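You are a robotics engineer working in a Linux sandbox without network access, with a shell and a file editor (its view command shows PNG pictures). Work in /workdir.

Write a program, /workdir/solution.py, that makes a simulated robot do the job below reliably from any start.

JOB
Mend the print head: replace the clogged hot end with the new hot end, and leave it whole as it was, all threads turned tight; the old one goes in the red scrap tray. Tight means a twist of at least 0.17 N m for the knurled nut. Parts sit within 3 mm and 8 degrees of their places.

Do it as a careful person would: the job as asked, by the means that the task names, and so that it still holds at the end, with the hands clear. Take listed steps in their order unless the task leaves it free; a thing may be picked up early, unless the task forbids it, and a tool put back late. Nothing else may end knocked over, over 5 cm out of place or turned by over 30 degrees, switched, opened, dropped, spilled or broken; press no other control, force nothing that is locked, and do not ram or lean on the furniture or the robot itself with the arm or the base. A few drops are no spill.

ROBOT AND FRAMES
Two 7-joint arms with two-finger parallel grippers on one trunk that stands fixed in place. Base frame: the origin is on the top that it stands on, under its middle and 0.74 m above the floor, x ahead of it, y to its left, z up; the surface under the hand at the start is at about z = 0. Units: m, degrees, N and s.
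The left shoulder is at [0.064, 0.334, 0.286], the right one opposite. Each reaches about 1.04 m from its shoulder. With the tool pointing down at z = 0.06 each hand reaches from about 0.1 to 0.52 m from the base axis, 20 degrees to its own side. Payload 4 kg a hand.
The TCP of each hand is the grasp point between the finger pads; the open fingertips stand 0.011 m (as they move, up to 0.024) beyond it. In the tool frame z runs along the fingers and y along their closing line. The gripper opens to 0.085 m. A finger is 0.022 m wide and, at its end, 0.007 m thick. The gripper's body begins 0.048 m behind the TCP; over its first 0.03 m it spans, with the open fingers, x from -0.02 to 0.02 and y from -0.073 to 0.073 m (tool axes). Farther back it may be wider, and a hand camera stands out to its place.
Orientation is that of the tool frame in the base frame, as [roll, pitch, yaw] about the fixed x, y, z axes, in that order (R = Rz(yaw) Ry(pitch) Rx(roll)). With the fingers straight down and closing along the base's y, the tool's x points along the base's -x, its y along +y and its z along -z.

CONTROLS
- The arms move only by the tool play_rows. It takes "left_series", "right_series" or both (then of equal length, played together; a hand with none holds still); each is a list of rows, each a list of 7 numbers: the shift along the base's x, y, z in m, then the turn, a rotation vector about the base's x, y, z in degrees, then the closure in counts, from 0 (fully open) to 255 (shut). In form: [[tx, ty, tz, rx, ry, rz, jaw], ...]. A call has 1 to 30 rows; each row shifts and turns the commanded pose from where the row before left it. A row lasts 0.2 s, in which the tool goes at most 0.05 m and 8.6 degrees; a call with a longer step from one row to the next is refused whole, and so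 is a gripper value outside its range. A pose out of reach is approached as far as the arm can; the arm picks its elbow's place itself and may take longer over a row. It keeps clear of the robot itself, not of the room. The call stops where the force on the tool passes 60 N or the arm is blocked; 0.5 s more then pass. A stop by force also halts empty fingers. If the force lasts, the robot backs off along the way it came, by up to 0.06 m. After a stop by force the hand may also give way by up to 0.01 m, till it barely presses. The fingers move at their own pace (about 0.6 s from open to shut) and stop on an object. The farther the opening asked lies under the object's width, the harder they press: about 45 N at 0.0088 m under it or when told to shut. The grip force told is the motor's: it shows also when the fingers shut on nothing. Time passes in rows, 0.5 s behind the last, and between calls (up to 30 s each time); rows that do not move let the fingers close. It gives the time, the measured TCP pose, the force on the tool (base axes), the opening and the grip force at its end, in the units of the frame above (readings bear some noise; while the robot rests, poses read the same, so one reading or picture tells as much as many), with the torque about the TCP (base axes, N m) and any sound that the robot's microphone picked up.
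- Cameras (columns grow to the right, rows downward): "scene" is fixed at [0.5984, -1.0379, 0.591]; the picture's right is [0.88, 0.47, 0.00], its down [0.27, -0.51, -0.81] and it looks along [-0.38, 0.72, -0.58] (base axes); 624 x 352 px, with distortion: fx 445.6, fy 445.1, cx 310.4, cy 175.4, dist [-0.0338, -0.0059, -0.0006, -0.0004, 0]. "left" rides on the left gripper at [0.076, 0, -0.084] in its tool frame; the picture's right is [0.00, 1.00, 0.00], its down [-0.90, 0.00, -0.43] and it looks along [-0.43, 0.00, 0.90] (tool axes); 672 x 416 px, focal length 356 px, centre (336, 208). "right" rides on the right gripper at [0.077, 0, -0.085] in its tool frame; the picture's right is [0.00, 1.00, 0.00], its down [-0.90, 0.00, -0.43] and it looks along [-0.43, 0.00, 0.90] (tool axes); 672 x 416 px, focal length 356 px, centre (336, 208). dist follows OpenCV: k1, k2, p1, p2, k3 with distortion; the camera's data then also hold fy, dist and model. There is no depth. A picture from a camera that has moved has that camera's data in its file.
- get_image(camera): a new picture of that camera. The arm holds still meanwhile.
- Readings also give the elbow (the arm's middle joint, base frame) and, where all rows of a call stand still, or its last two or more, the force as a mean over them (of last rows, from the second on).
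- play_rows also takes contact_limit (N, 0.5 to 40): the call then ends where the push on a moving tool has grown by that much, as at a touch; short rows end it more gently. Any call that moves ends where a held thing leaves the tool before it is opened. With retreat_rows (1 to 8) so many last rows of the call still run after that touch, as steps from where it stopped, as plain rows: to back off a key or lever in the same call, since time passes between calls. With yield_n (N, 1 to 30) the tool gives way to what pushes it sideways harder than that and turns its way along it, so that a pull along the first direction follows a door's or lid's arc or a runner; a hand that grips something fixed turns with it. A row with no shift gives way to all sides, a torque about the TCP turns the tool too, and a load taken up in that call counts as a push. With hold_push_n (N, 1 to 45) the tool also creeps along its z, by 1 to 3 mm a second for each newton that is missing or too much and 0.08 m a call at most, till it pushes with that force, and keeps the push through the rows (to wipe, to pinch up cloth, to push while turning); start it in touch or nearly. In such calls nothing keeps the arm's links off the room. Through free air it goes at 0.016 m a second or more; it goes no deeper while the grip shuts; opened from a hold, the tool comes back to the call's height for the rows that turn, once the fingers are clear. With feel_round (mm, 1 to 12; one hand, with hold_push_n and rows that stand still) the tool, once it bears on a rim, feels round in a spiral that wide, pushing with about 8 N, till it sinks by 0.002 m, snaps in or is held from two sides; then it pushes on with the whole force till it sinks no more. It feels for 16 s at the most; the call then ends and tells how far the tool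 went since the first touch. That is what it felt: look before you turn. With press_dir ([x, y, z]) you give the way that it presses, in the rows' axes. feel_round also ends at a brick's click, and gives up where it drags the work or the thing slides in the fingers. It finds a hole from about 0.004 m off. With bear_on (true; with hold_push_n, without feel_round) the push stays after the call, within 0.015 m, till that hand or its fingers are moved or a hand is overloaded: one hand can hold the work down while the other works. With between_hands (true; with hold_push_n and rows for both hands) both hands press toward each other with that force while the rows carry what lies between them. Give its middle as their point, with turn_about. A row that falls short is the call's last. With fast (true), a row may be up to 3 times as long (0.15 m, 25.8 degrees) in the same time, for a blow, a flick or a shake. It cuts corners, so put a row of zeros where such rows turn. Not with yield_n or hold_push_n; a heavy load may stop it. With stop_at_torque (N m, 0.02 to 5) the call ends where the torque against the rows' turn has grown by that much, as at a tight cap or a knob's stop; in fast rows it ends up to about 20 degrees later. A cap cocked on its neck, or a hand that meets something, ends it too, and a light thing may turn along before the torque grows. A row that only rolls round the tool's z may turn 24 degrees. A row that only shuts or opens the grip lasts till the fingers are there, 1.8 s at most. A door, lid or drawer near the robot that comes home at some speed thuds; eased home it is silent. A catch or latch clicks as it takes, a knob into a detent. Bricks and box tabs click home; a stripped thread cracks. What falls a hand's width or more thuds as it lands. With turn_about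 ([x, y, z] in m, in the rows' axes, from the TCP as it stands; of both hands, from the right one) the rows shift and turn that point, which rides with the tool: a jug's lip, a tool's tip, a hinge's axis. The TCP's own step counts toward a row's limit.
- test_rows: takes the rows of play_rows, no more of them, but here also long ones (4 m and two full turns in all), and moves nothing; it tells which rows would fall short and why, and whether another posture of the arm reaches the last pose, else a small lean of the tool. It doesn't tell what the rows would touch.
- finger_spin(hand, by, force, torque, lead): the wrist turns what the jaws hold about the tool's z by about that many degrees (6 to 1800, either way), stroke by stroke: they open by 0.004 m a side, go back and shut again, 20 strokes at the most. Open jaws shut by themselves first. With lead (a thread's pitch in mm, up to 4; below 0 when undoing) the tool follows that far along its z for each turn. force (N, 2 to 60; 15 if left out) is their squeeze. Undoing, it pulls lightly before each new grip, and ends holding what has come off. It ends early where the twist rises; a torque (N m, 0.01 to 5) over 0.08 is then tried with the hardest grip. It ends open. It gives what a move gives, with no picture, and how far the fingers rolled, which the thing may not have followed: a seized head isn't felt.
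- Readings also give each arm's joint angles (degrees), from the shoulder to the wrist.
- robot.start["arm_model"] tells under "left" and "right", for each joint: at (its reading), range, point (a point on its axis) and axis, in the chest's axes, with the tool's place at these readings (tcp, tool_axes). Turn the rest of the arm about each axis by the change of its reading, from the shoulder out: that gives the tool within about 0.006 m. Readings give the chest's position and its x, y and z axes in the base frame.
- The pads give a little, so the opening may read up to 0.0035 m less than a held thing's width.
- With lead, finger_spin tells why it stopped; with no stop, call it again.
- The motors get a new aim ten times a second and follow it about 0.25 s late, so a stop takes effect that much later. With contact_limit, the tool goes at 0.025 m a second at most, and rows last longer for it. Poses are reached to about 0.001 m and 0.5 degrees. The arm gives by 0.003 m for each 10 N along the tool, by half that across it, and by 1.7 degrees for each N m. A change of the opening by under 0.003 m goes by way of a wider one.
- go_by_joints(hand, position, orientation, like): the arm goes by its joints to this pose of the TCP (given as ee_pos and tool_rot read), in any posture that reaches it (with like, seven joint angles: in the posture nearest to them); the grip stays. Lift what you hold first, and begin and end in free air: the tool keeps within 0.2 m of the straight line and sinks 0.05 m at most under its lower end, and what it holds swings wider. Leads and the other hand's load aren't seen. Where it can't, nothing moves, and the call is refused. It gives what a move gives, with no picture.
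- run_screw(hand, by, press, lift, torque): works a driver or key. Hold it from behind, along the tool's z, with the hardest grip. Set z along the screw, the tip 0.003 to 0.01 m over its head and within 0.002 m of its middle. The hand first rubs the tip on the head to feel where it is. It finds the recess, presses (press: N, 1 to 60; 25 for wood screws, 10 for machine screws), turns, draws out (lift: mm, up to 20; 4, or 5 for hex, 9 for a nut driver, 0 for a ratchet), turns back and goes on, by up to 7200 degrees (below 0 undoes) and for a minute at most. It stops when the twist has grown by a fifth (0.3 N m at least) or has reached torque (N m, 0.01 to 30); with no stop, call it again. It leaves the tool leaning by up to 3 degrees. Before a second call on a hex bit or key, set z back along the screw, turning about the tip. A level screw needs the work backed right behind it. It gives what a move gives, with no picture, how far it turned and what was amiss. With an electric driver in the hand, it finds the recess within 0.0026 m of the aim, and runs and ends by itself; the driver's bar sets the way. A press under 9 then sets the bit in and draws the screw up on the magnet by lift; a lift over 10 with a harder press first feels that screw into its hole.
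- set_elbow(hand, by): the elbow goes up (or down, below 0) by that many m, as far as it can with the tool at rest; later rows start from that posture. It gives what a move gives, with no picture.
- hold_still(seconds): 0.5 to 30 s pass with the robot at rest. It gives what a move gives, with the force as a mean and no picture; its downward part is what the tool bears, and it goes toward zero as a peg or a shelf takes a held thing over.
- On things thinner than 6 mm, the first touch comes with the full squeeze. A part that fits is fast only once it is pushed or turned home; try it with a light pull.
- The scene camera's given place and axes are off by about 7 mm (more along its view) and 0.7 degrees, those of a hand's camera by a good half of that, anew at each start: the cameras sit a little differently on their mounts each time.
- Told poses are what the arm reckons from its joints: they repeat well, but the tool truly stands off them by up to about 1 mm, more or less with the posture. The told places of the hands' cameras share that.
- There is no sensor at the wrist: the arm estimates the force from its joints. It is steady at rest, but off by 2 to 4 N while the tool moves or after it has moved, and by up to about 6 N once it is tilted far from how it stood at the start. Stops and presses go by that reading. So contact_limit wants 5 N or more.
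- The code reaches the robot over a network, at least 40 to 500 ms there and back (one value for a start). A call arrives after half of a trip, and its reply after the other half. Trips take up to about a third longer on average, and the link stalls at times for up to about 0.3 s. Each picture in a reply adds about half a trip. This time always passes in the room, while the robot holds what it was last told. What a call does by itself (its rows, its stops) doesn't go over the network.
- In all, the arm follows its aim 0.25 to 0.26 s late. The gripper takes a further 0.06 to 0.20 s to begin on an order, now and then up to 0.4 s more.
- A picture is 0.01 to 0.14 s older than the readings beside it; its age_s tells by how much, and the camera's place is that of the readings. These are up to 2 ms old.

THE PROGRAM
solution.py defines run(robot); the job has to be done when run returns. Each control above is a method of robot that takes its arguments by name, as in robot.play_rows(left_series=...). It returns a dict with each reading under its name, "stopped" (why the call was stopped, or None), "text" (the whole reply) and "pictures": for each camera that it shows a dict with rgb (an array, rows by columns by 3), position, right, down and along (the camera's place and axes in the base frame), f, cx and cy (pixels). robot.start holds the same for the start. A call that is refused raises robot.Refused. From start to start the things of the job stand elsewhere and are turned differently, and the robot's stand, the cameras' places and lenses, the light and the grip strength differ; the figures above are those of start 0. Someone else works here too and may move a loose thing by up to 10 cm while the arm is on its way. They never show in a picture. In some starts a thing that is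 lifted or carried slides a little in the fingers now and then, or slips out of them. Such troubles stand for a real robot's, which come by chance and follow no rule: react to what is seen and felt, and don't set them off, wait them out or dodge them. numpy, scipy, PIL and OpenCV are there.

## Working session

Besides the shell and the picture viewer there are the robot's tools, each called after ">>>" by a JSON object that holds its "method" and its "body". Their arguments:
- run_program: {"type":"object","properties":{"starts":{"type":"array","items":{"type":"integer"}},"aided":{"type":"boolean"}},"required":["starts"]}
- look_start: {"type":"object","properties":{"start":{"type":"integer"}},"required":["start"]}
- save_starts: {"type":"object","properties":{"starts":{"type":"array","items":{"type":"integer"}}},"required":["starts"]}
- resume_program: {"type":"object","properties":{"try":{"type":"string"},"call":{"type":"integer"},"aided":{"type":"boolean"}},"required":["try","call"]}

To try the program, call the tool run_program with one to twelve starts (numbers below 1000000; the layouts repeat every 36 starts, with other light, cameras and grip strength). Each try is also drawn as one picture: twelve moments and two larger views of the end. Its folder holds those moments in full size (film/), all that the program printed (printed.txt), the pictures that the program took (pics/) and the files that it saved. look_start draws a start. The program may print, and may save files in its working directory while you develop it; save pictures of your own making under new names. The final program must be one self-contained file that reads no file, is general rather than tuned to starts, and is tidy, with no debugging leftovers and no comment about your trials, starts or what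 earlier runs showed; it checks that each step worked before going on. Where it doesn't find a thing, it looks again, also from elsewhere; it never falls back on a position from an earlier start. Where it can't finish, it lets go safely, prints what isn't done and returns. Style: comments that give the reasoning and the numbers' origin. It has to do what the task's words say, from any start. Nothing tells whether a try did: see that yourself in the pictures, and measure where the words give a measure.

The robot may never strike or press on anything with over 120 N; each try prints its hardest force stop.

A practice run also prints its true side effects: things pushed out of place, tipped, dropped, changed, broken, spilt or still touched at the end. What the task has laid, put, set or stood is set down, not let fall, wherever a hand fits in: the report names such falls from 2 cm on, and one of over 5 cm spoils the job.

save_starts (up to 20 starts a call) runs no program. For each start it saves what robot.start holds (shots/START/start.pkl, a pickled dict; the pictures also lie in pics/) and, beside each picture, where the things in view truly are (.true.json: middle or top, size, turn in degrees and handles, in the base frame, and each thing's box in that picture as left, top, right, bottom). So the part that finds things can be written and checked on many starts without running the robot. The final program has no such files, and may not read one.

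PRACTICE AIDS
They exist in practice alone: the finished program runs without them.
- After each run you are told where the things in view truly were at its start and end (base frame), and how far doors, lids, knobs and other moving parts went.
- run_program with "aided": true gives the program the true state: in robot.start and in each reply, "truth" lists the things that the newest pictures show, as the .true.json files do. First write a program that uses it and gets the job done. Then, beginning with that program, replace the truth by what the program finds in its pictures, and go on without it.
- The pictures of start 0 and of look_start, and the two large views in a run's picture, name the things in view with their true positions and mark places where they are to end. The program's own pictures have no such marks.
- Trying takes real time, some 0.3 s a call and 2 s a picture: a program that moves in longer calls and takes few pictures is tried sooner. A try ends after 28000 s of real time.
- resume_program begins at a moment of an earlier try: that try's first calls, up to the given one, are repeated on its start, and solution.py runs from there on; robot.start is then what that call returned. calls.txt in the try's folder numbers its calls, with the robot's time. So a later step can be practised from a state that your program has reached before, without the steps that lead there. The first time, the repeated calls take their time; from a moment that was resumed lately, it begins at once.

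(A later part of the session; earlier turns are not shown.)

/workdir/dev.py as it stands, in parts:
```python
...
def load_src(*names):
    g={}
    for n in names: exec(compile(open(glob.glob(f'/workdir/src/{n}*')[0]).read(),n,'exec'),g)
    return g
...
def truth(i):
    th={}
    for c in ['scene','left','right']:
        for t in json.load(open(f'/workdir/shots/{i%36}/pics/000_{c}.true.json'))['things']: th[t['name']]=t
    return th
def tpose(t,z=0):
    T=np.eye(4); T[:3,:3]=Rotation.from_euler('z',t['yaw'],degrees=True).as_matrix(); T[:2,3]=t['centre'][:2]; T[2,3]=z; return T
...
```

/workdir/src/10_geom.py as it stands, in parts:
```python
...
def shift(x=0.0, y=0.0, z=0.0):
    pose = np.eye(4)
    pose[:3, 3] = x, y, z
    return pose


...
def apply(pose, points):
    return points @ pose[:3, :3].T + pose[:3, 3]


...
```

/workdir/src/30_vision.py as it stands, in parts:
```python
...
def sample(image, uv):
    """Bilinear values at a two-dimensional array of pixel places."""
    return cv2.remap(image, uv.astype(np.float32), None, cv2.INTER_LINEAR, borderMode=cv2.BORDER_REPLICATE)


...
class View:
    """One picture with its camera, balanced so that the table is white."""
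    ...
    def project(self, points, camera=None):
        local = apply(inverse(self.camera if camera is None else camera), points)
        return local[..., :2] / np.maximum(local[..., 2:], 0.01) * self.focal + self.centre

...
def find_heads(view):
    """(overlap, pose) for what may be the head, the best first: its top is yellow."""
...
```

```bash
cd /workdir; cat src/25_things.py src/30_vision.py
```

```text
ANY, PALE, DARK, YELLOW, TEAL, BLUE, RED, BROWN = range(1, 9)


def square(half):
    return rectangle(-half, half, -half, half)


def hot_end_shape(fin_colour, block_colour, nozzle):
    """Origin under the middle of the eight fins; the nozzle points along -y."""
    fins = [Prism(fin_colour, rectangle(-10.85, 10.85, y - 1.05, y + 1.05), 0, 16)
            for y in range(-14, 15, 4)]
    return Shape(fins + [
        Prism(fin_colour, circle(5, 0, 8, 12), -15, 15, 'y', sharp=False),
        Prism(fin_colour, circle(5, 0, 8, 12), 15, 21.8, 'y'),
        Prism(fin_colour, circle(7, 0, 8), 21.8, 25.4, 'y'),
        Prism(BLUE, circle(3.3, 0, 8, 12), 25.4, 29.3, 'y'),
        Prism(block_colour, rectangle(-9.4, 9.4, -31.3, -19.9), 1, 15),
        nozzle])


STUDS = [(-20, -20), (20, 20)]
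CORNER_HOLES = [circle(3, x, y, 12) for x in (-20, 20) for y in (-20, 20)]

NEW_HOT_END = hot_end_shape(RED, BLUE, Prism(ANY, circle(3.5, 0, 8, 6), -38, -31.3, 'y', sharp=False))
OLD_HOT_END = hot_end_shape(BROWN, DARK, Prism(DARK, circle(7.5, 0, 8, 8), -45, -31.3, 'y', sharp=False))
NUT = Shape([Prism(YELLOW, circle(12.1), 4.8, 13.3), Prism(YELLOW, circle(5.5), 0, 4.8),
             Prism(None, circle(5.5), 13.3, 14, sharp=False)],
            [mark(circle(2.95), 14), mark(circle(2.95), 0, -1)])
GUARD = Shape([Prism(YELLOW, square(25), 0, 9)],
              [mark(outline, 9) for outline in CORNER_HOLES + [circle(22.1, corners=60)]])
FAN = Shape([Prism(DARK, square(24.9), 0, 15), Prism(PALE, circle(10), 14.9, 15, sharp=False)],
            [mark(circle(10.1, corners=40), 15)]
            + [mark(outline, z, facing) for z, facing in ((15, 1), (0, -1))
               for outline in CORNER_HOLES + [circle(23.1, corners=60)]])
# The clamp is a bridge: two cheeks and two cross pieces with a window between them.
CLAMP = Shape([Prism(None, np.array([[-25.9, 0], [-15.5, 0], [-15.5, 16.5], [15.5, 16.5], [15.5, 0],
                                     [25.9, 0], [25.9, 22], [-25.9, 22]]), -25.9, 25.9, 'y')]
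              + [Prism(TEAL, rectangle(x, x + 10.4, -25.9, 25.9), 0, 22, sharp=False) for x in (-25.9, 15.5)]
              + [Prism(TEAL, rectangle(-15.5, 15.5, y, y + 14.9), 16.5, 22, sharp=False) for y in (-25.9, 11)],
              [mark(rectangle(-15.4, 15.4, -11, 11), 22), mark(rectangle(-15.4, 15.4, -11, 11), 16.5, -1)]
              + [mark(circle(3.2, *stud, 12), z, facing) for stud in STUDS for z, facing in ((22, 1), (0, -1))])
TRAY = Shape([Prism(RED, rectangle(-49, 49, -64, 64), 0, 22)])

# Heights of the parts' undersides in the assembled head, and of the studs' tips.
HOT_END_Z, CLAMP_Z, FAN_Z, GUARD_Z, NUT_Z, STUD_TIP_Z = 36, 36, 58, 73, 82, 92

# The head's frame lies on the table under its middle, x along the rail. Only what
# looks the same after half a turn is modelled; the old hot end tells the way round.
CARRIAGE_PRISMS = ([Prism(DARK, rectangle(x, x + 88, -9.8, 9.8), 3, 23) for x in (-130, 42)]
                   + [Prism(ANY, rectangle(-42, 42, -50, 50), 26, 30, sharp=False),
                      Prism(TEAL, square(26), 30, CLAMP_Z)])
BOLTS = [mark(circle(3.6, x, y, 12), 33.7) for x in (-33.8, 33.8) for y in (-22, 22)]
CARRIAGE = Shape(CARRIAGE_PRISMS, BOLTS)
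HEAD = Shape(CARRIAGE_PRISMS
             + [Prism(TEAL, square(26), CLAMP_Z, FAN_Z, sharp=False),
                Prism(DARK, square(25), FAN_Z, GUARD_Z, sharp=False),
                Prism(YELLOW, square(25), GUARD_Z, NUT_Z)]
             + [Prism(YELLOW, circle(12.1, *stud), NUT_Z + 4.8, NUT_Z + 13.3) for stud in STUDS],
             BOLTS + [mark(outline, NUT_Z) for outline in CORNER_HOLES + [circle(22.1, corners=60)]]
             + [mark(circle(2.95, *stud, 12), NUT_Z + 14) for stud in STUDS])
STUD_SHAPE = Shape([Prism(ANY, circle(2.5, *stud, 8), CLAMP_Z, STUD_TIP_Z) for stud in STUDS])

# The leaflet is an A3 sheet that leans back; its frame is the middle of its foot.
SHEET = Shape([Prism(ANY, rectangle(-210, 210, 0, 297), -4, 0)])
SHEET_LEAN = turn(x=62)


def tip_reach(opening):
    """How far the fingertips stand beyond the TCP: they swing on links of 57 mm."""
    return np.sqrt(0.05715 ** 2 - (opening / 2 - 0.0052) ** 2) - 0.0325


def finger_prisms(outline, inner, outer, sharp=True):
    return [Prism(ANY, outline, inner, outer, 'y', sharp), Prism(ANY, outline, -outer, -inner, 'y', sharp)]


def finger_shape(opening):
    """The two pads in the tool's frame, exactly, and roughly the links behind them."""
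    tip, gap = tip_reach(opening) / MM, opening / 2 / MM
    pad = np.array([[-10.9, -37.4], [10.9, -37.4], [10.9, -4.2], [9.7, -1.2],
                    [6.7, 0], [-6.7, 0], [-9.7, -1.2], [-10.9, -4.2]]) + [0, tip]
    return Shape(finger_prisms(pad, gap, gap + 6.7)
                 + finger_prisms(rectangle(-8, 8, tip - 40, tip - 9), gap + 7, gap + 14, False)
                 + finger_prisms(rectangle(-14, 14, tip - 70, tip - 43), gap + 1, gap + 26, False)
                 + finger_prisms(rectangle(-14, 14, tip - 70, tip - 46), gap + 26, gap + 60, False))


# ---------------------------------------------------------------------------
# Seeing: colours find a thing roughly, edges place it to a fraction of a pixel
# ---------------------------------------------------------------------------

def sample(image, uv):
    """Bilinear values at a two-dimensional array of pixel places."""
    return cv2.remap(image, uv.astype(np.float32), None, cv2.INTER_LINEAR, borderMode=cv2.BORDER_REPLICATE)


def grown(mask, pixels):
    return cv2.dilate(mask.astype(np.uint8), np.ones((2 * pixels + 1,) * 2, np.uint8)) > 0


def told_camera(picture):
    pose = shift(*picture['position'])
    pose[:3, :3] = Rotation.from_matrix(np.c_[picture['right'], picture['down'], picture['along']]).as_matrix()
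    return pose


class View:
    """One picture with its camera, balanced so that the table is white."""

    def __init__(self, picture, arm=None):
        self.focal = np.array([picture['f'], picture.get('fy', picture['f'])])
        self.centre = np.array([picture['cx'], picture['cy']]) - 0.5
        rgb = np.ascontiguousarray(picture['rgb'])
        if picture.get('dist') is not None:
            lens = np.array([[self.focal[0], 0, self.centre[0]], [0, self.focal[1], self.centre[1]], [0, 0, 1]])
            straight = cv2.initUndistortRectifyMap(lens, np.asarray(picture['dist'], float), None, lens,
                                                   rgb.shape[1::-1], cv2.CV_32FC2)[0]
            rgb = sample(rgb, straight)
        self.size = np.array(rgb.shape[1::-1])
        # Table, walls and floor are all pale and fill the brighter half of every picture.
        pixels = rgb[::4, ::4].reshape(-1, 3)
        white = np.median(pixels[pixels.min(axis=1) >= np.percentile(pixels.min(axis=1), 50)], axis=0)
        self.image = cv2.GaussianBlur((rgb / np.maximum(white, 1)).astype(np.float32), (0, 0), 0.7)
        self.colours = self._colours()
        # A hand's camera is placed by the tool's reading and the mount as last measured.
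        self.arm, self.told = arm, told_camera(picture)
        self.fingers = np.zeros(self.colours.shape, bool)
        if arm:
            self.tool, self.opening = arm.pose, arm.opening
            self.mask_fingers()

    def mask_fingers(self):
        self.fingers = grown(self.cover(finger_shape(self.opening), self.tool), 4)

    def _colours(self):
        hue, saturation, value = cv2.split(cv2.cvtColor(self.image, cv2.COLOR_RGB2HSV))
        colours = np.where(value < 0.55, DARK, PALE).astype(np.uint8)
        vivid = (saturation > 0.36) & (saturation * value > 0.07)
        for colour, low, high in ((RED, -25, 7), (BROWN, 7, 26), (YELLOW, 26, 80),
                                  (TEAL, 160, 205), (BLUE, 205, 250)):
            colours[vivid & ((hue - low) % 360 < high - low)] = colour
        return colours

    @property
    def camera(self):
        return self.tool @ self.arm.mount if self.arm else self.told

    def project(self, points, camera=None):
        local = apply(inverse(self.camera if camera is None else camera), points)
        return local[..., :2] / np.maximum(local[..., 2:], 0.01) * self.focal + self.centre

    def on_level(self, uv, z):
        """Where the sight line through a pixel meets a level plane."""
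        camera = self.camera
        ray = camera[:3, :3] @ np.r_[(uv - self.centre) / self.focal, 1]
        return camera[:3, 3] + ray * (z - camera[2, 3]) / min(ray[2], -0.05)

    def shows(self, uv, hidden):
        """Which pixel places are in the picture and not hidden."""
        inside = np.all((uv > 3) & (uv < self.size - 4), axis=-1)
        index = np.where(inside[..., None], uv + 0.5, 0).astype(int)
        return inside & ~hidden[index[..., 1], index[..., 0]]

    def paint(self, shape, pose):
        """The colours that a shape would show, far prisms first; 0 beside it."""
        canvas = np.zeros(self.colours.shape, np.uint8)
        camera = inverse(pose) @ self.camera
        uv = np.clip(self.project(shape.corners, camera) * 8, -1e5, 1e5).astype(np.int32)
        outlines = np.split(uv, shape.splits)
        for i in shape.far_to_near(camera[:3, 3]):
            if shape.prisms[i].colour:
                cv2.fillConvexPoly(canvas, cv2.convexHull(outlines[i]), shape.prisms[i].colour, shift=3)
        return canvas

    def cover(self, shape, pose):
        return self.paint(shape, pose) > 0

    def overlap(self, shape, pose, hidden):
        """From 0 to 1, how well the colours on and round a shape agree with it."""
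        canvas = self.paint(shape, pose)
        left, top, width, height = cv2.boundingRect(canvas)
        rim = max(2, min(width, height) // 7)
        window = np.s_[max(top - rim, 0):top + height + rim, max(left - rim, 0):left + width + rim]
        canvas = canvas[window]
        counted = grown(canvas, rim) & ~hidden[window] & (canvas != ANY)
        table = np.bincount(canvas[counted] * 9 + self.colours[window][counted], minlength=81).reshape(9, 9)
        # A pale table round a thing says nothing against the thing's own pale patches.
        table[0, PALE] = 0
        painted, agreed = table.sum(axis=1)[PALE:], np.diag(table)[PALE:]
        if painted.sum() < max(12, 0.4 * np.count_nonzero(canvas > ANY)):
            return 0.0
        union = painted + table.sum(axis=0)[PALE:] - agreed
        return float(np.average(agreed / np.maximum(union, 1), weights=np.sqrt(painted)))

    def patches(self, colours, hidden, z):
        """Middle (on the level z) and area (m^2) of each patch of these colours."""
        mask = (np.isin(self.colours, colours) & ~hidden).astype(np.uint8)
        mask = cv2.morphologyEx(mask, cv2.MORPH_OPEN, np.ones((2, 2), np.uint8))
        gap = int(np.clip(0.005 * self.focal[0] / self.camera[2, 3], 1, 11)) | 1
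        mask = cv2.morphologyEx(mask, cv2.MORPH_CLOSE, np.ones((gap, gap), np.uint8))
        _, _, stats, middles = cv2.connectedComponentsWithStats(mask)
        for pixels, uv in zip(stats[1:, cv2.CC_STAT_AREA], middles[1:]):
            if pixels >= 12:
                point = self.on_level(uv, z)
                yield point, pixels * (apply(inverse(self.camera), point)[2] / self.focal[0]) ** 2

    def edge_pixels(self, shape, pose, camera, hidden):
        """A shape's visible edge points, their pixel places and their normals there."""
        camera = inverse(pose) @ camera
        points, along = shape.visible_edges(camera[:3, 3])
        uv = self.project(points, camera)
        tangents = unit(self.project(points + along * 1e-4, camera) - uv)
        shown = self.shows(uv, hidden)
        return points[shown], uv[shown], tangents[shown, ::-1] * [-1, 1]

    def nearest_edges(self, uv, normals, reach):
        """Offset along each normal to the nearest clear edge; NaN where there is none."""
        if not len(uv):
            return np.zeros(0)
        steps = np.arange(-reach - 1, reach + 1.01, 0.5)
        line = uv[:, None] + steps[:, None] * normals[:, None]
        beside = (normals[:, ::-1] * [-1.5, 1.5])[:, None]
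        profile = sum(sample(self.image, line + k * beside) for k in (-1, 0, 1)) / 3
        slope = np.linalg.norm(profile[:, 2:] - profile[:, :-2], axis=2)
        before, peak, after, steps = slope[:, :-2], slope[:, 1:-1], slope[:, 2:], steps[2:-2]
        merit = np.where((peak >= before) & (peak > after) & (peak > 0.03),
                         np.sqrt(peak) * np.exp(-0.5 * (steps / (0.6 * reach)) ** 2), 0)
        best = np.arange(len(uv)), merit.argmax(axis=1)
        bend = np.minimum(before[best] - 2 * peak[best] + after[best], -1e-9)
        return np.where(merit[best] > 0, steps[best[1]] + 0.25 * (before[best] - after[best]) / bend, np.nan)

    def support(self, shape, pose, hidden):
        """The share of a shape's visible edges that the picture has within a pixel."""
        _, uv, normals = self.edge_pixels(shape, pose, self.camera, hidden)
        offsets = np.nan_to_num(self.nearest_edges(uv, normals, 2), nan=9)
        return float(np.exp(-(offsets / 1.0) ** 2).sum() / max(len(uv), 20))


def fit_edges(arrange, spread, reaches=(5, 3.5, 2.5, 2, 2)):
    """The numbers for which modelled edges lie best on the pictures' edges.

    arrange(numbers) lists (view, shape, pose, camera, hidden); spread is how far from
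    zero each number is expected. Gauss-Newton steps, with stray edges weighed down.
    """
    spread = np.asarray(spread, float)
    numbers = np.zeros(len(spread))
    for reach in reaches:
        varied = [arrange(numbers + step) for step in np.eye(len(spread)) * 0.01]
        slopes, offsets = [], []
        for i, (view, shape, pose, camera, hidden) in enumerate(arrange(numbers)):
            points, uv, normals = view.edge_pixels(shape, pose, camera, hidden)
            offset = view.nearest_edges(uv, normals, reach)
            found = ~np.isnan(offset)
            moved = [view.project(apply(v[i][2], points), v[i][3]) - uv for v in varied]
            slopes.append(np.einsum('kni,ni->nk', moved, normals)[found] / 0.01)
            offsets.append(offset[found])
        slopes, offsets = np.vstack(slopes), np.concatenate(offsets)
        change = np.zeros(len(spread))
        for _ in range(4):
            # Neighbouring points share their errors, so each counts as a quarter.
            weights = 0.25 / (1 + ((offsets - slopes @ change) / (0.3 * reach)) ** 2)
            change = np.linalg.solve(slopes.T * weights @ slopes + np.diag(spread ** -2),
                                     slopes.T @ (weights * offsets) - numbers / spread ** 2)
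        numbers = numbers + change
    return numbers


def moved_about(pivot, six, pose):
    """A pose after a small motion that is given in the axes of, and about, a pivot."""
    return pivot @ nudge(six) @ inverse(pivot) @ pose


def fit_pose(sights, shape, pose, spread, pivot=None):
    """A pose refined on the edges in (view, hidden) pairs."""
    pivot = shift(*pose[:3, 3]) if pivot is None else pivot
    six = fit_edges(lambda six: [(view, shape, moved_about(pivot, six, pose), view.camera, hidden)
                                 for view, hidden in sights], spread)
    return moved_about(pivot, six, pose)


def climb(merit, pose, steps, pivot=None, halvings=3):
    """Pattern search from a pose for a better merit; steps of 0 are left out."""
    pivot = shift(*pose[:3, 3]) if pivot is None else pivot
    moves = [sign * step for step in np.diag(np.asarray(steps, float)) if step.any() for sign in (1, -1)]
    six, best = np.zeros(6), merit(pose)
    for scale in 0.5 ** np.arange(halvings + 1):
        for _ in range(8):
            before = best
            for move in moves:
                value = merit(moved_about(pivot, six + scale * move, pose))
                if value > best:
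                    six, best = six + scale * move, value
            if best == before:
                break
    return best, moved_about(pivot, six, pose)


def lying(shape, attitude, middle, floor=0.0):
    """The pose of a shape that lies on a floor in this attitude, its middle over a point."""
    corners = apply(attitude, shape.corners)
    centre = apply(attitude, (shape.low + shape.high) / 2)
    return shift(middle[0] - centre[0], middle[1] - centre[1], floor - corners[:, 2].min()) @ attitude


def find_by_colour(view, hidden, shape, colours, attitudes, floor=0.0, wanted=lambda point: True):
    """(overlap, pose) for each patch of about the shape's size, the best first."""
    size = np.sort(shape.high - shape.low)
    found = []
    for point, area in view.patches(colours, hidden, floor + size[0] / 2):
        if 0.25 * size[0] * size[1] < area < 3 * size[1] * size[2] and wanted(point):
            found += best_attitudes(view, hidden, shape, [lying(shape, a, point, floor) for a in attitudes])
    return sorted(found, key=lambda entry: -entry[0])


def best_attitudes(view, hidden, shape, poses, count=4):
    """(overlap, pose) of the most likely poses, each shifted and turned to its best."""
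    def merit(pose):
        return view.overlap(shape, pose, hidden)
    return [climb(merit, pose, [4, 4, 0, 0, 0, 6]) for pose in sorted(poses, key=merit)[-count:]]


def rough_mount(views):
    """A hand camera's mount, to about a millimetre, from where the pads show.

    The mounts differ by some 4 mm across the view and over a centimetre along it, so
    all such shifts are tried for the one that lays the pads' edges on strong slopes.
    """
    first = views[0]
    mount = inverse(first.tool) @ first.told
    nothing = np.zeros_like(first.fingers)
    points, _, normals = first.edge_pixels(finger_shape(first.opening), np.eye(4), mount, nothing)
    across, along = np.arange(-11, 11.1, 0.75), np.arange(-24, 24.1, 1.5)
    shifts = np.array(list(itertools.product(across, across, along))) * MM
    slopes = [np.dstack(np.gradient(cv2.GaussianBlur(view.image.mean(axis=2), (0, 0), 1.2))[::-1])
              for view in views]
    merits = []
    for some in np.array_split(shifts, 10):
        uv = first.project(apply(inverse(mount), points) - some[:, None], np.eye(4))
        merits.append(sum(np.sqrt(np.abs((sample(slope, uv) * normals).sum(axis=2))).mean(axis=1)
                          for slope in slopes))
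    return mount @ shift(*shifts[np.concatenate(merits).argmax()])


def calibrate(arm, views, head=None):
    """Measures the camera's mount on the pads and, if given, on the head, whose pose it returns."""
    mount = arm.mount

    def arrange(numbers):
        sights = []
        for view in views:
            camera = view.tool @ mount @ nudge(numbers[:6])
            sights.append((view, pads[view], view.tool, camera, np.zeros_like(view.fingers)))
            if head is not None:
                sights.append((view, HEAD, head @ nudge(numbers[6:]), camera, view.fingers))
        return sights

    pads = {view: finger_shape(view.opening) for view in views}
    numbers = fit_edges(arrange, [3, 3, 3, 0.3, 0.3, 0.3, 5, 5, 1, 0.01, 0.01, 3])
    arm.mount = mount @ nudge(numbers[:6])
    for view in views:
        view.mask_fingers()
    return None if head is None else head @ nudge(numbers[6:])


def find_heads(view):
    """(overlap, pose) for what may be the head, the best first: its top is yellow."""
    found = []
    for point, area in view.patches([YELLOW], view.fingers, NUT_Z * MM):
        if 0.0006 < area < 0.008:
            poses = [shift(*point[:2]) @ turn(z=yaw) for yaw in range(0, 180, 10)]
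            found += best_attitudes(view, view.fingers, HEAD, poses, 1)
    return sorted(found, key=lambda entry: -entry[0])
```

```bash
cd /workdir; cat dev.py lib0.py t1.py; cat mont.py | head -50
```

```text
import pickle,json,sys,glob,os
def load_src(*names):
    g={}
    for n in names: exec(compile(open(glob.glob(f'/workdir/src/{n}*')[0]).read(),n,'exec'),g)
    return g
import numpy as np,cv2
from types import SimpleNamespace
from scipy.spatial.transform import Rotation
PAL=np.array([[0,0,0],[255,0,255],[220,220,220],[40,40,40],[0,220,255],[160,160,0],[255,80,0],[0,0,255],[20,80,150]],np.uint8)
def truth(i):
    th={}
    for c in ['scene','left','right']:
        for t in json.load(open(f'/workdir/shots/{i%36}/pics/000_{c}.true.json'))['things']: th[t['name']]=t
    return th
def tpose(t,z=0):
    T=np.eye(4); T[:3,:3]=Rotation.from_euler('z',t['yaw'],degrees=True).as_matrix(); T[:2,3]=t['centre'][:2]; T[2,3]=z; return T
def reading(s,h):
    T=np.eye(4); T[:3,:3]=Rotation.from_euler('xyz',s[h+'_tool_rot'],degrees=True).as_matrix(); T[:3,3]=s[h+'_ee_pos']; return T
def bgr(v): return (np.clip(v.image[...,::-1]*.8,0,1)**.8*255).astype(np.uint8).copy()
def draw(v,items,S=1,crop=None):
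    im=bgr(v); U=[v.edge_pixels(sh,T,v.camera,np.zeros_like(v.fingers))[1] for sh,T in items]; U=np.vstack(U); o=np.zeros(2)
    if crop and len(U):
        c=(U.min(0)+U.max(0))/2; r=int(np.clip(np.ptp(U,axis=0).max()*.7,25,v.size[1]//2-1)); o=np.clip(c-r,0,v.size-2*r).astype(int); im=im[o[1]:o[1]+2*r,o[0]:o[0]+2*r]; S=crop/(2*r)
        im=cv2.resize(im,(crop,crop),interpolation=cv2.INTER_CUBIC)
    elif crop: return cv2.resize(im,(crop,crop))
    elif S!=1: im=cv2.resize(im,None,fx=S,fy=S)
    for u in (U-o+.5)*S-.5: cv2.circle(im,(int(round(u[0])),int(round(u[1]))),0,(0,255,0),-1)
    return im
def sheet(ims,name,c=4):
    h=max(i.shape[0] for i in ims); w=max(i.shape[1] for i in ims); M=np.zeros((h*-(-len(ims)//c),w*c,3),np.uint8)
    for k,i in enumerate(ims): M[k//c*h:k//c*h+i.shape[0],k%c*w:k%c*w+i.shape[1]]=i
    cv2.imwrite(f'/workdir/v/{name}.png',M)
import numpy as np, cv2, pickle
from scipy.spatial.transform import Rotation as Rot
def down(yaw, lean=0.0):
    """tool down, tool x (camera side) pointing along heading yaw; lean turns about tool y"""
    a=np.radians(yaw); x=np.array([np.cos(a),np.sin(a),0]); z=np.array([0,0,-1.]); y=np.cross(z,x)
    return np.c_[x,y,z]@Rot.from_euler('y',lean,degrees=True).as_matrix()
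class H:
    def __init__(s,robot,name):
        s.r=robot; s.n=name; s.last=robot.start; s.jaw=0; s.k=0
    @property
    def p(s): return np.array(s.last[s.n+'_ee_pos'])
    @property
    def R(s): return Rot.from_euler('xyz',s.last[s.n+'_tool_rot'],degrees=True).as_matrix()
    def rep(s,tag=''):
        l=s.last; n=s.n
        print(tag,n,'t',l['time'],l[n+'_ee_pos'],l[n+'_tool_rot'],'F',l[n+'_force'],'T',l[n+'_wrist_torque'],'w',l[n+'_grip_width'],l[n+'_grip_force'],'q',l[n+'_joint angles'],'stop',l['stopped'])
        ex=[x for x in l['text'].split('\n') if not x.startswith(('left_','right_','chest','time'))]
        if ex: print('    TXT',ex)
    def play(s,rows,**kw):
        for i in range(0,len(rows),30):
            s.last=s.r.play_rows(**{s.n+'_series':[[float(v) for v in r] for r in rows[i:i+30]]},**kw)
            if s.last['stopped']: break
        return s.last
    def move(s,p=None,R=None,jaw=None,step=0.04,tag='',**kw):
        if jaw is not None: s.jaw=jaw
        d=np.zeros(3) if p is None else np.array(p)-s.p
        rv=np.zeros(3) if R is None else Rot.from_matrix(R@s.R.T).as_rotvec(degrees=True)
        n=int(max(1,np.ceil(np.linalg.norm(d)/step),np.ceil(np.linalg.norm(rv)/8)))
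        s.play([[*(d/n),*(rv/n),s.jaw]]*n,**kw); s.rep('move '+tag); return s.last
    def grip(s,jaw):
        s.jaw=jaw; s.play([[0]*6+[jaw]]); s.rep('grip')
    def pic(s,name=None,cam=None):
        cam=cam or s.n
        r=s.r.get_image(camera=cam); P=r['pictures'][cam]
        P['tcp']=r.get(s.n+'_ee_pos'); P['rot']=r.get(s.n+'_tool_rot'); P['truth']=r.get('truth')
        if name: pickle.dump(P,open(name+'.pkl','wb'))
        return P
    def look(s,target,yaw,dist,lean=0,name=None):
        R=down(yaw,lean); cam=np.array([0.076,0,-0.084]); al=np.array([-0.43,0,0.903])
        s.move(np.array(target)-R@(cam+al*dist),R)
        return s.pic(name)
    def settle(s,p,R,n=3):
        for i in range(n):
            e=np.array(p)-s.p; a=Rot.from_matrix(R@s.R.T).as_rotvec(degrees=True)
            if np.abs(e).max()<0.00021 and np.abs(a).max()<0.15: break
            s.move(p,R,tag='settle')
def jw(w): return float(np.clip(255*(1-w/0.085),0,255))
def tr(L,cam='left'):
    P=L.pic(cam=cam)
    print('   TRUTH',[(t['name'],t['centre'],t['yaw'],t['tilt']) for t in P['truth'] if 'centre' in t and 'leaf' not in t['name'] and 'tray' not in t['name']])
    return P['truth']
from dev import *; import time
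globals().update(load_src('10','20','25','30'))
ims=[]; acc=[]; models=set()
for i in range(36):
    s=pickle.load(open(f'shots/{i}/start.pkl','rb')); th=truth(i); t0=time.time()
    P=s['pictures']['scene']; models.add((P.get('model'),P['rgb'].shape)); v=View(P); f=find_heads(v); T=tpose(th['head fan'])
    o=f'{i} '+' '.join('%.2f/%.0f/%.0f'%(a,apart(p,T)*1000,wrap(bearing(p[:,0])-th['head fan']['yaw'],180)) for a,p in f[:2])
    for h in('left','right'):
        arm=SimpleNamespace(pose=reading(s,h),opening=s[h+'_grip_width']); arm.mount=inverse(arm.pose)@told_camera(s['pictures'][h])
        w=View(s['pictures'][h],arm); arm.mount=m0=rough_mount([w]); calibrate(arm,[w])
        o+=f" | {(arm.mount[:3,3]*1000).round().astype(int)} {w.support(finger_shape(w.opening),w.tool,w.fingers&False):.2f}"
    print(o)
    if i in(2,12,33): ims+=[PAL[v.colours],np.where(w.fingers[...,None],bgr(w)//2+np.uint8([0,60,0]),PAL[w.colours])]
    X,Y=np.meshgrid(np.arange(-240,240,2.),np.arange(330,-30,-2.)); L=tpose(th['print head leaflet'])@shift(y=-.0965)@SHEET_LEAN
    L=shift(*(f[0][1][:2,3]-T[:2,3]))@L
    acc.append(sample(v.image,v.project(apply(L,np.dstack([X,Y,0*X])*MM))))
print(models,time.time()-t0)
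ims.append(cv2.resize((np.clip(np.median(acc,0)*.7,0,1)*255).astype(np.uint8)[...,::-1],None,fx=2,fy=2))
sheet([cv2.resize(i,None,fx=.7,fy=.7,interpolation=cv2.INTER_AREA) for i in ims],'m1',4)
import sys,pickle,numpy as np,cv2,argparse
a=argparse.ArgumentParser(); a.add_argument('out'); a.add_argument('f',nargs='+'); a.add_argument('-c',type=int,default=2); a.add_argument('-s',type=float,default=1); a.add_argument('-r',action='store_true'); a.add_argument('--crop',default=None); a.add_argument('-g',type=float,default=1)
a=a.parse_args(); ims=[]
for f in a.f:
    im=pickle.load(open(f,'rb'))['rgb'][...,::-1] if f.endswith('pkl') else cv2.imread(f)
    if a.crop: x0,y0,x1,y1=map(int,a.crop.split(',')); im=im[y0:y1,x0:x1]
    if a.r: im=im[::-1,::-1]
    im=(255*(im/255.)**a.g).astype(np.uint8)
    im=cv2.resize(np.ascontiguousarray(im),None,fx=a.s,fy=a.s,interpolation=cv2.INTER_CUBIC if a.s>1 else cv2.INTER_AREA)
    lab='/'.join(p for p in f.split('/') if p not in('runs','pics'))
    cv2.putText(im,lab[:-4],(3,12),0,0.4,(0,255,255),1); ims.append(im)
h=max(i.shape[0] for i in ims); w=max(i.shape[1] for i in ims)
M=np.zeros((h*-(-len(ims)//a.c),w*a.c,3),np.uint8)
for k,i in enumerate(ims): M[k//a.c*h:k//a.c*h+i.shape[0],k%a.c*w:k%a.c*w+i.shape[1]]=i
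cv2.imwrite('v/'+a.out+'.png',M)
```

```bash
cd /workdir; cat tab.py; python3 tab.py; cat shots/0/pics/000_scene.true.json | head -c 3500; ls runs runs/008_start0
```

```text
import json,pickle,numpy as np
for i in range(36):
    th={}
    for c in ['scene','left','right']:
        for t in json.load(open(f'shots/{i}/pics/000_{c}.true.json'))['things']:
            th.setdefault(t['name'],[])
            if t.get('centre',t.get('top')) not in [q.get('centre',q.get('top')) for q in th[t['name']]]: th[t['name']].append(t)
    s=pickle.load(open(f'shots/{i}/start.pkl','rb'))
    f=lambda n:' '.join('(%.3f,%.3f,%.3f|%d)'%(*t['centre'],t['yaw']) for t in th.get(n,[]))
    print(i,'fan',f('head fan'),'new',f('hot end'),'tray',f('scrap tray'),'leaf',f('print head leaflet'),'nn',len(th['knurled nut']), set(th)-{'hot end','hot end clamp','head fan','fan guard','knurled nut','clogged hot end','red scrap tray','print head leaflet','scrap tray'})
    if i<6: print('   ',s['left_ee_pos'],s['right_ee_pos'],s['pictures']['scene']['position'],s['chest position'])
0 fan (0.262,-0.279,0.065|-45) new (0.211,-0.404,0.008|-124) tray (0.495,-0.512,0.011|-45) leaf (0.479,-0.128,0.133|-38) nn 2 set()
    [0.5355, -0.0925, 0.2948] [0.3745, -0.5034, 0.3839] [ 0.5984 -1.0379  0.591 ] [0.0001, -0.0002, 0.2856]
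1 fan (0.262,-0.279,0.065|-45) new (0.336,-0.237,0.008|-99) tray (0.495,-0.512,0.011|-45) leaf (0.544,-0.167,0.133|-34) nn 2 set()
    [0.5432, -0.0195, 0.3082] [0.4695, -0.526, 0.3342] [ 0.7126 -1.3017  0.8086] [-0.0001, 0.0, 0.2859]
2 fan (0.262,-0.279,0.065|-45) new (0.433,-0.424,0.008|162) tray (0.277,-0.469,0.011|125) leaf (0.369,-0.065,0.133|-52) nn 2 set()
    [0.5427, -0.0285, 0.3207] [0.3989, -0.417, 0.3858] [ 0.4126 -1.3029  0.7896] [0.0, -0.0, 0.286]
3 fan (0.262,-0.279,0.065|-45) new (0.163,-0.293,0.008|-6) tray (0.495,-0.512,0.011|-45) leaf (0.442,-0.144,0.133|-61) nn 2 set()
    [0.4562, -0.0611, 0.3648] [0.4661, -0.4845, 0.3464] [ 0.2316 -1.0277  0.719 ] [-0.0, -0.0001, 0.2859]
4 fan (0.191,-0.208,0.065|-45) new (0.175,-0.330,0.008|-102) tray (0.424,-0.441,0.011|-45) leaf (0.472,-0.109,0.133|-35) nn 2 set()
    [0.4567, -0.0547, 0.3861] [0.4227, -0.5444, 0.2878] [ 0.4669 -1.2193  0.9164] [0.0001, 0.0, 0.2858]
5 fan (0.262,-0.279,0.065|-45) new (0.373,-0.294,0.008|106) tray (0.495,-0.512,0.011|-45) leaf (0.494,-0.103,0.133|-32) nn 2 set()
    [0.5434, -0.0117, 0.3015] [0.3948, -0.4876, 0.3083] [ 0.1657 -0.6474  1.3331] [-0.0002, 0.0, 0.2859]
6 fan (0.262,-0.279,0.065|-45) new (0.391,-0.263,0.008|-132) tray (0.228,-0.441,0.011|-100) leaf (0.520,-0.137,0.133|-36) nn 2 set()
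7 fan (0.262,-0.279,0.065|-45) new (0.291,-0.446,0.008|-62) tray (0.444,-0.539,0.011|-7) leaf (0.444,-0.141,0.133|-61) nn 2 set()
8 fan (0.262,-0.279,0.065|-45) new (0.206,-0.328,0.008|-80) tray (0.362,-0.506,0.011|11) leaf (0.509,-0.098,0.133|-49) nn 2 set()
9 fan (0.262,-0.279,0.065|-45) new (0.360,-0.257,0.008|28) tray (0.495,-0.512,0.011|-45) leaf (0.483,-0.058,0.133|-55) nn 2 set()
10 fan (0.262,-0.279,0.065|-45) new (0.267,-0.178,0.008|160) tray (0.392,-0.277,0.011|-134) leaf (0.529,-0.143,0.133|-46) nn 2 set()
11 fan (0.262,-0.279,0.065|-45) new (0.361,-0.243,0.008|57) tray (0.495,-0.512,0.011|-45) leaf (0.372,-0.013,0.133|-34) nn 2 set()
12 fan (0.188,-0.082,0.065|-90) new (0.258,-0.053,0.008|-19) tray  leaf (0.482,-0.010,0.133|-83) nn 2 set()
13 fan (0.262,-0.279,0.065|-45) new (0.337,-0.516,0.008|12) tray (0.453,-0.375,0.011|-99) leaf (0.532,-0.133,0.133|-40) nn 2 set()
14 fan (0.262,-0.279,0.065|-45) new (0.437,-0.451,0.008|-172) tray (0.301,-0.519,0.011|77) leaf (0.338,-0.081,0.133|-44) nn 2 set()
15 fan (0.262,-0.279,0.065|-45) new (0.339,-0.262,0.008|-39) tray (0.269,-0.442,0.011|-46) leaf (0.476,-0.108,0.133|-43) nn 2 set()
16 fan (0.262,-0.279,0.065|-45) new (0.172,-0.300,0.008|-71) tray (0.414,-0.313,0.011|38) leaf (0.493,-0.084,0.133|-40) nn 2 set()
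17 fan (0.262,-0.279,0.065|-45) new (0.234,-0.439,0.008|-69) tray (0.417,-0.551,0.011|134) leaf (0.489,-0.150,0.133|-43) nn 2 set()
18 fan (0.262,-0.279,0.065|-45) new (0.223,-0.392,0.008|-12) tray (0.495,-0.512,0.011|-45) leaf (0.486,-0.115,0.133|-54) nn 2 set()
19 fan (0.262,-0.279,0.065|-45) new (0.439,-0.352,0.008|-100) tray (0.495,-0.512,0.011|-45) leaf (0.519,-0.131,0.133|-37) nn 2 set()
20 fan (0.262,-0.279,0.065|-45) new (0.235,-0.410,0.008|-70) tray (0.472,-0.424,0.011|-100) leaf (0.521,-0.169,0.133|-51) nn 2 set()
21 fan (0.262,-0.279,0.065|-45) new (0.303,-0.454,0.008|-18) tray (0.426,-0.547,0.011|-35) leaf (0.390,-0.095,0.133|-26) nn 2 set()
22 fan (0.262,-0.279,0.065|-45) new (0.268,-0.169,0.008|-171) tray (0.495,-0.512,0.011|-45) leaf (0.415,-0.050,0.133|-51) nn 2 set()
23 fan (0.262,-0.279,0.065|-45) new (0.281,-0.185,0.008|171) tray (0.450,-0.461,0.011|26) leaf (0.342,-0.030,0.133|-44) nn 2 set()
24 fan (0.262,-0.279,0.065|-45) new (0.359,-0.247,0.008|57) tray (0.495,-0.512,0.011|-45) leaf (0.525,-0.158,0.133|-53) nn 2 set()
25 fan (0.262,-0.279,0.065|-45) new (0.444,-0.388,0.008|115) tray (0.407,-0.556,0.011|42) leaf (0.443,-0.066,0.133|-62) nn 2 set()
26 fan (0.262,-0.279,0.065|-45) new (0.238,-0.460,0.008|-26) tray (0.476,-0.483,0.011|149) leaf (0.382,-0.090,0.133|-51) nn 2 set()
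27 fan (0.262,-0.279,0.065|-45) new (0.245,-0.445,0.008|127) tray (0.455,-0.530,0.011|156) leaf (0.408,-0.137,0.133|-56) nn 2 set()
28 fan (0.191,-0.208,0.065|-45) new (0.060,-0.215,0.008|-119) tray (0.303,-0.428,0.011|151) leaf (0.355,-0.079,0.133|-30) nn 2 set()
29 fan (0.262,-0.279,0.065|-45) new (0.377,-0.253,0.008|58) tray (0.347,-0.545,0.011|-67) leaf (0.523,-0.141,0.133|-33) nn 2 set()
30 fan (0.262,-0.279,0.065|-45) new (0.446,-0.450,0.008|165) tray (0.238,-0.424,0.011|-150) leaf (0.361,-0.079,0.133|-37) nn 2 set()
31 fan (0.226,-0.243,0.065|-45) new (0.368,-0.355,0.008|-71) tray (0.414,-0.468,0.011|110) leaf (0.459,-0.094,0.133|-36) nn 2 set()
32 fan (0.262,-0.279,0.065|-45) new (0.167,-0.419,0.008|-28) tray (0.386,-0.539,0.011|57) leaf (0.487,-0.149,0.133|-46) nn 2 set()
33 fan (0.262,-0.279,0.065|-45) new (0.299,-0.389,0.008|-113) tray (0.495,-0.512,0.011|-45) leaf (0.401,-0.160,0.133|-46) nn 2 set()
34 fan (0.262,-0.279,0.065|-45) new (0.372,-0.419,0.008|-53) tray (0.495,-0.512,0.011|-45) leaf (0.361,-0.112,0.133|-46) nn 2 set()
35 fan (0.262,-0.279,0.065|-45) new (0.341,-0.491,0.008|-77) tray (0.448,-0.404,0.011|146) leaf (0.488,-0.147,0.133|-51) nn 2 set()
{"time_s": 0.0, "things": [{"name": "hot end", "centre": [0.211, -0.404, 0.008], "size": [0.022, 0.068, 0.016], "yaw": -124.0, "tilt": 0, "foot_top_z": [0.0, 0.016], "box": [281, 183, 300, 204]}, {"name": "hot end clamp", "centre": [0.262, -0.279, 0.047], "size": [0.052, 0.052, 0.022], "yaw": -45.0, "tilt": 0, "foot_top_z": [0.036, 0.058], "box": [324, 148, 354, 168]}, {"name": "head fan", "centre": [0.262, -0.279, 0.065], "size": [0.05, 0.05, 0.015], "yaw": -45.0, "tilt": 0, "foot_top_z": [0.058, 0.073], "box": [324, 141, 354, 159]}, {"name": "fan guard", "centre": [0.262, -0.279, 0.077], "size": [0.05,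 0.05, 0.009], "yaw": -45.0, "tilt": 0, "foot_top_z": [0.073, 0.082], "box": [324, 135, 354, 153]}, {"name": "knurled nut", "centre": [0.29, -0.279, 0.089], "size": [0.024, 0.024, 0.014], "yaw": -45.0, "tilt": 0, "foot_top_z": [0.082, 0.096], "box": [346, 137, 358, 147]}, {"name": "knurled nut", "centre": [0.233, -0.279, 0.089], "size": [0.024, 0.024, 0.014], "yaw": -45.0, "tilt": 0, "foot_top_z": [0.082, 0.096], "box": [322, 131, 334, 141]}, {"name": "clogged hot end", "centre": [0.256, -0.284, 0.044], "size": [0.022, 0.076, 0.016], "yaw": -45.0, "tilt": 0, "foot_top_z": [0.036, 0.052], "box": [319, 154, 330, 164]}, {"name": "red scrap tray", "top": [0.495, -0.512, 0.004], "size": [0.092, 0.122], "yaw": -45.0}, {"name": "print head leaflet", "centre": [0.479, -0.128, 0.133], "size": [0.42, 0.193, 0.265], "yaw": -38.0, "tilt": 0, "foot_top_z": [0.0, 0.265], "box": [369, 23, 583, 234]}, {"name": "scrap tray", "centre": [0.495, -0.512, 0.011], "size": [0.1, 0.13, 0.022], "yaw": -45.0, "tilt": 0, "foot_top_z": [0.0, 0.022], "box": [359, 245, 454, 311]}]}runs:
003_start0
004_start0
005_start0
006_start0
007_start0
008_start0
008_start3

runs/008_start0:
all.pkl
calls.txt
film
film.png
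pics
printed.txt
solution.py
```

View /workdir/start0/pics/000_scene.png

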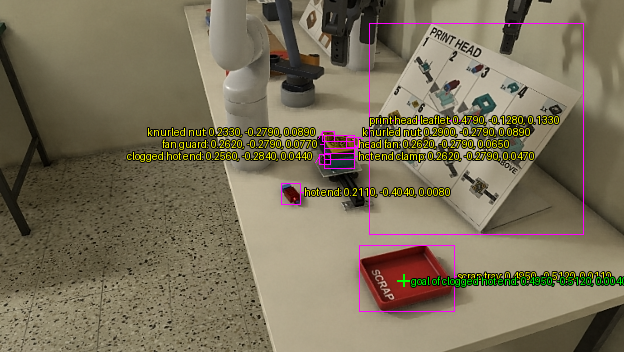

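```bash
cd /workdir; ls runs/003_start0 runs/005_start0 | tr '\n' ' '; python3 mont.py m1 runs/003_start0/leaf*.pkl -c 2
```

```text
runs/003_start0: a0.pkl a1.pkl a2.pkl a3.pkl a4.pkl a5.pkl a6.pkl calls.txt film film.png leaf1.pkl leaf2.pkl leaf3.pkl leaf4.pkl pics printed.txt solution.py  runs/005_start0: calls.txt clamp_135.pkl clamp_225.pkl clamp_315.pkl clamp_405.pkl clamp_grip.pkl fan_135.pkl fan_225.pkl fan_315.pkl fan_405.pkl fan_grip.pkl film film.png guard_135.pkl guard_225.pkl guard_315.pkl guard_405.pkl guard_grip.pkl held0.pkl held1.pkl held2.pkl held3.pkl held4.pkl lay1.pkl lay2.pkl lay3.pkl lay4.pkl lay5.pkl old_135.pkl old_225.pkl old_315.pkl old_405.pkl pics printed.txt solution.py 
```

View /workdir/v/m1.png

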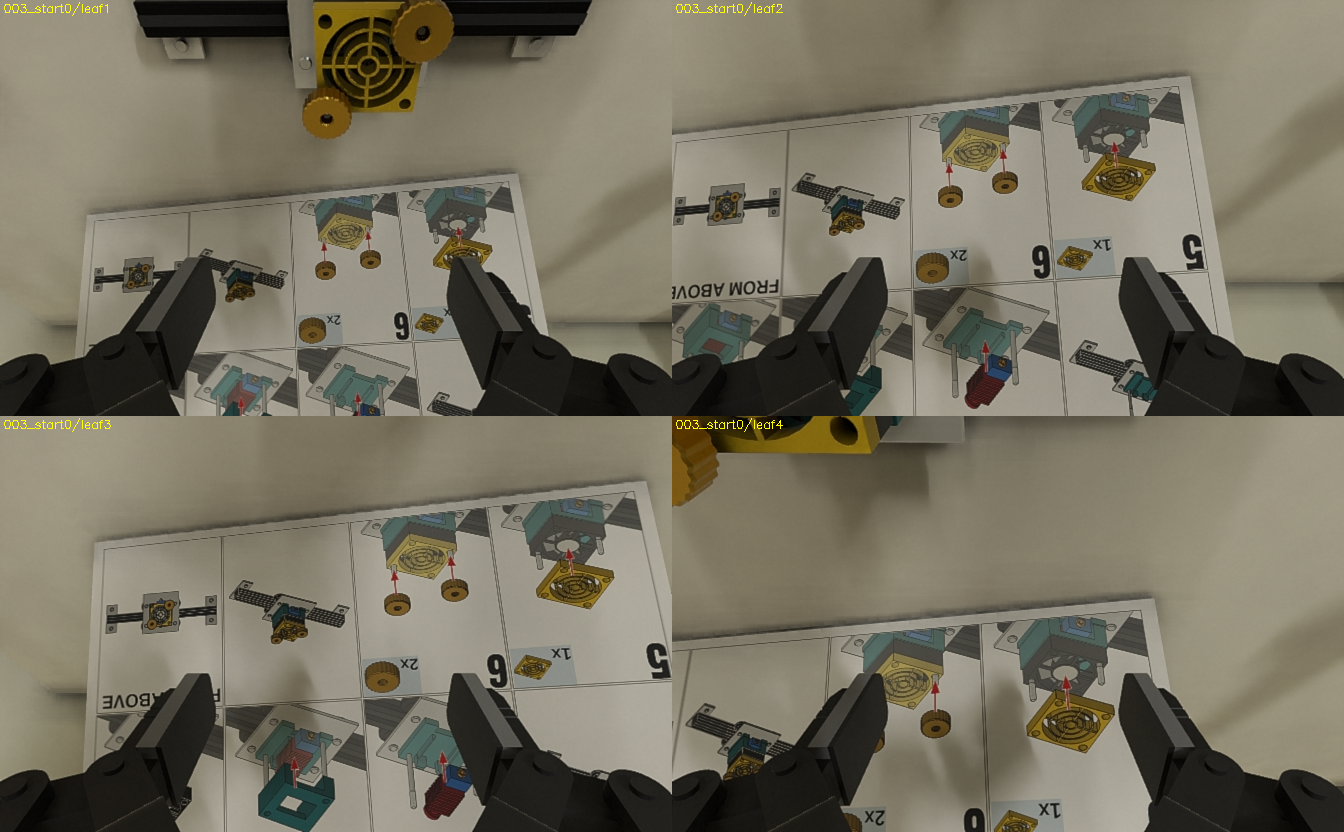

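```bash
cd /workdir; cat > t2.py <<'E'
from dev import *
globals().update(load_src('10','20','25','30'))
s=pickle.load(open('shots/0/start.pkl','rb'))
for h in ('left','right'):
    m=s['arm_model'][h]; print(h,m.keys() if isinstance(m,dict) else type(m))
    for j in m['joints']: print('  ',j)
acc=[]
for i in range(36):
    s=pickle.load(open(f'shots/{i}/start.pkl','rb')); th=truth(i)
    v=View(s['pictures']['scene']); f=find_heads(v); T=tpose(th['head fan'])
    X,Y=np.meshgrid(np.arange(-208.5,210,3.),np.arange(298.5,0,-3.)); L=tpose(th['print head leaflet'])@shift(y=-.0965)@SHEET_LEAN
    L=shift(*(f[0][1][:2,3]-T[:2,3]))@L
    a=sample(v.image,v.project(apply(L,np.dstack([X,Y,0*X])*MM))).min(axis=2); acc.append(a/np.percentile(a,75))
A=cv2.resize(np.median(acc,0),(28,20),interpolation=cv2.INTER_AREA)
for r in np.clip((1-A)*10+.3,0,9).astype(int): print(''.join('.123456789'[k] for k in r))
E
python3 t2.py; python3 mont.py m1 runs/005_start0/old_*.pkl runs/007_start0/new_*.pkl -c 4 --crop 186,40,486,340 -s 1.1 -g 0.7
```

```text
left dict_keys(['at', 'range', 'point', 'axis', 'slides', 'tcp', 'tool_axes'])Traceback (most recent call last):
  File "/workdir/t2.py", line 6, in <module>
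    for j in m['joints']: print('  ',j)
             ~^^^^^^^^^^
KeyError: 'joints'
```

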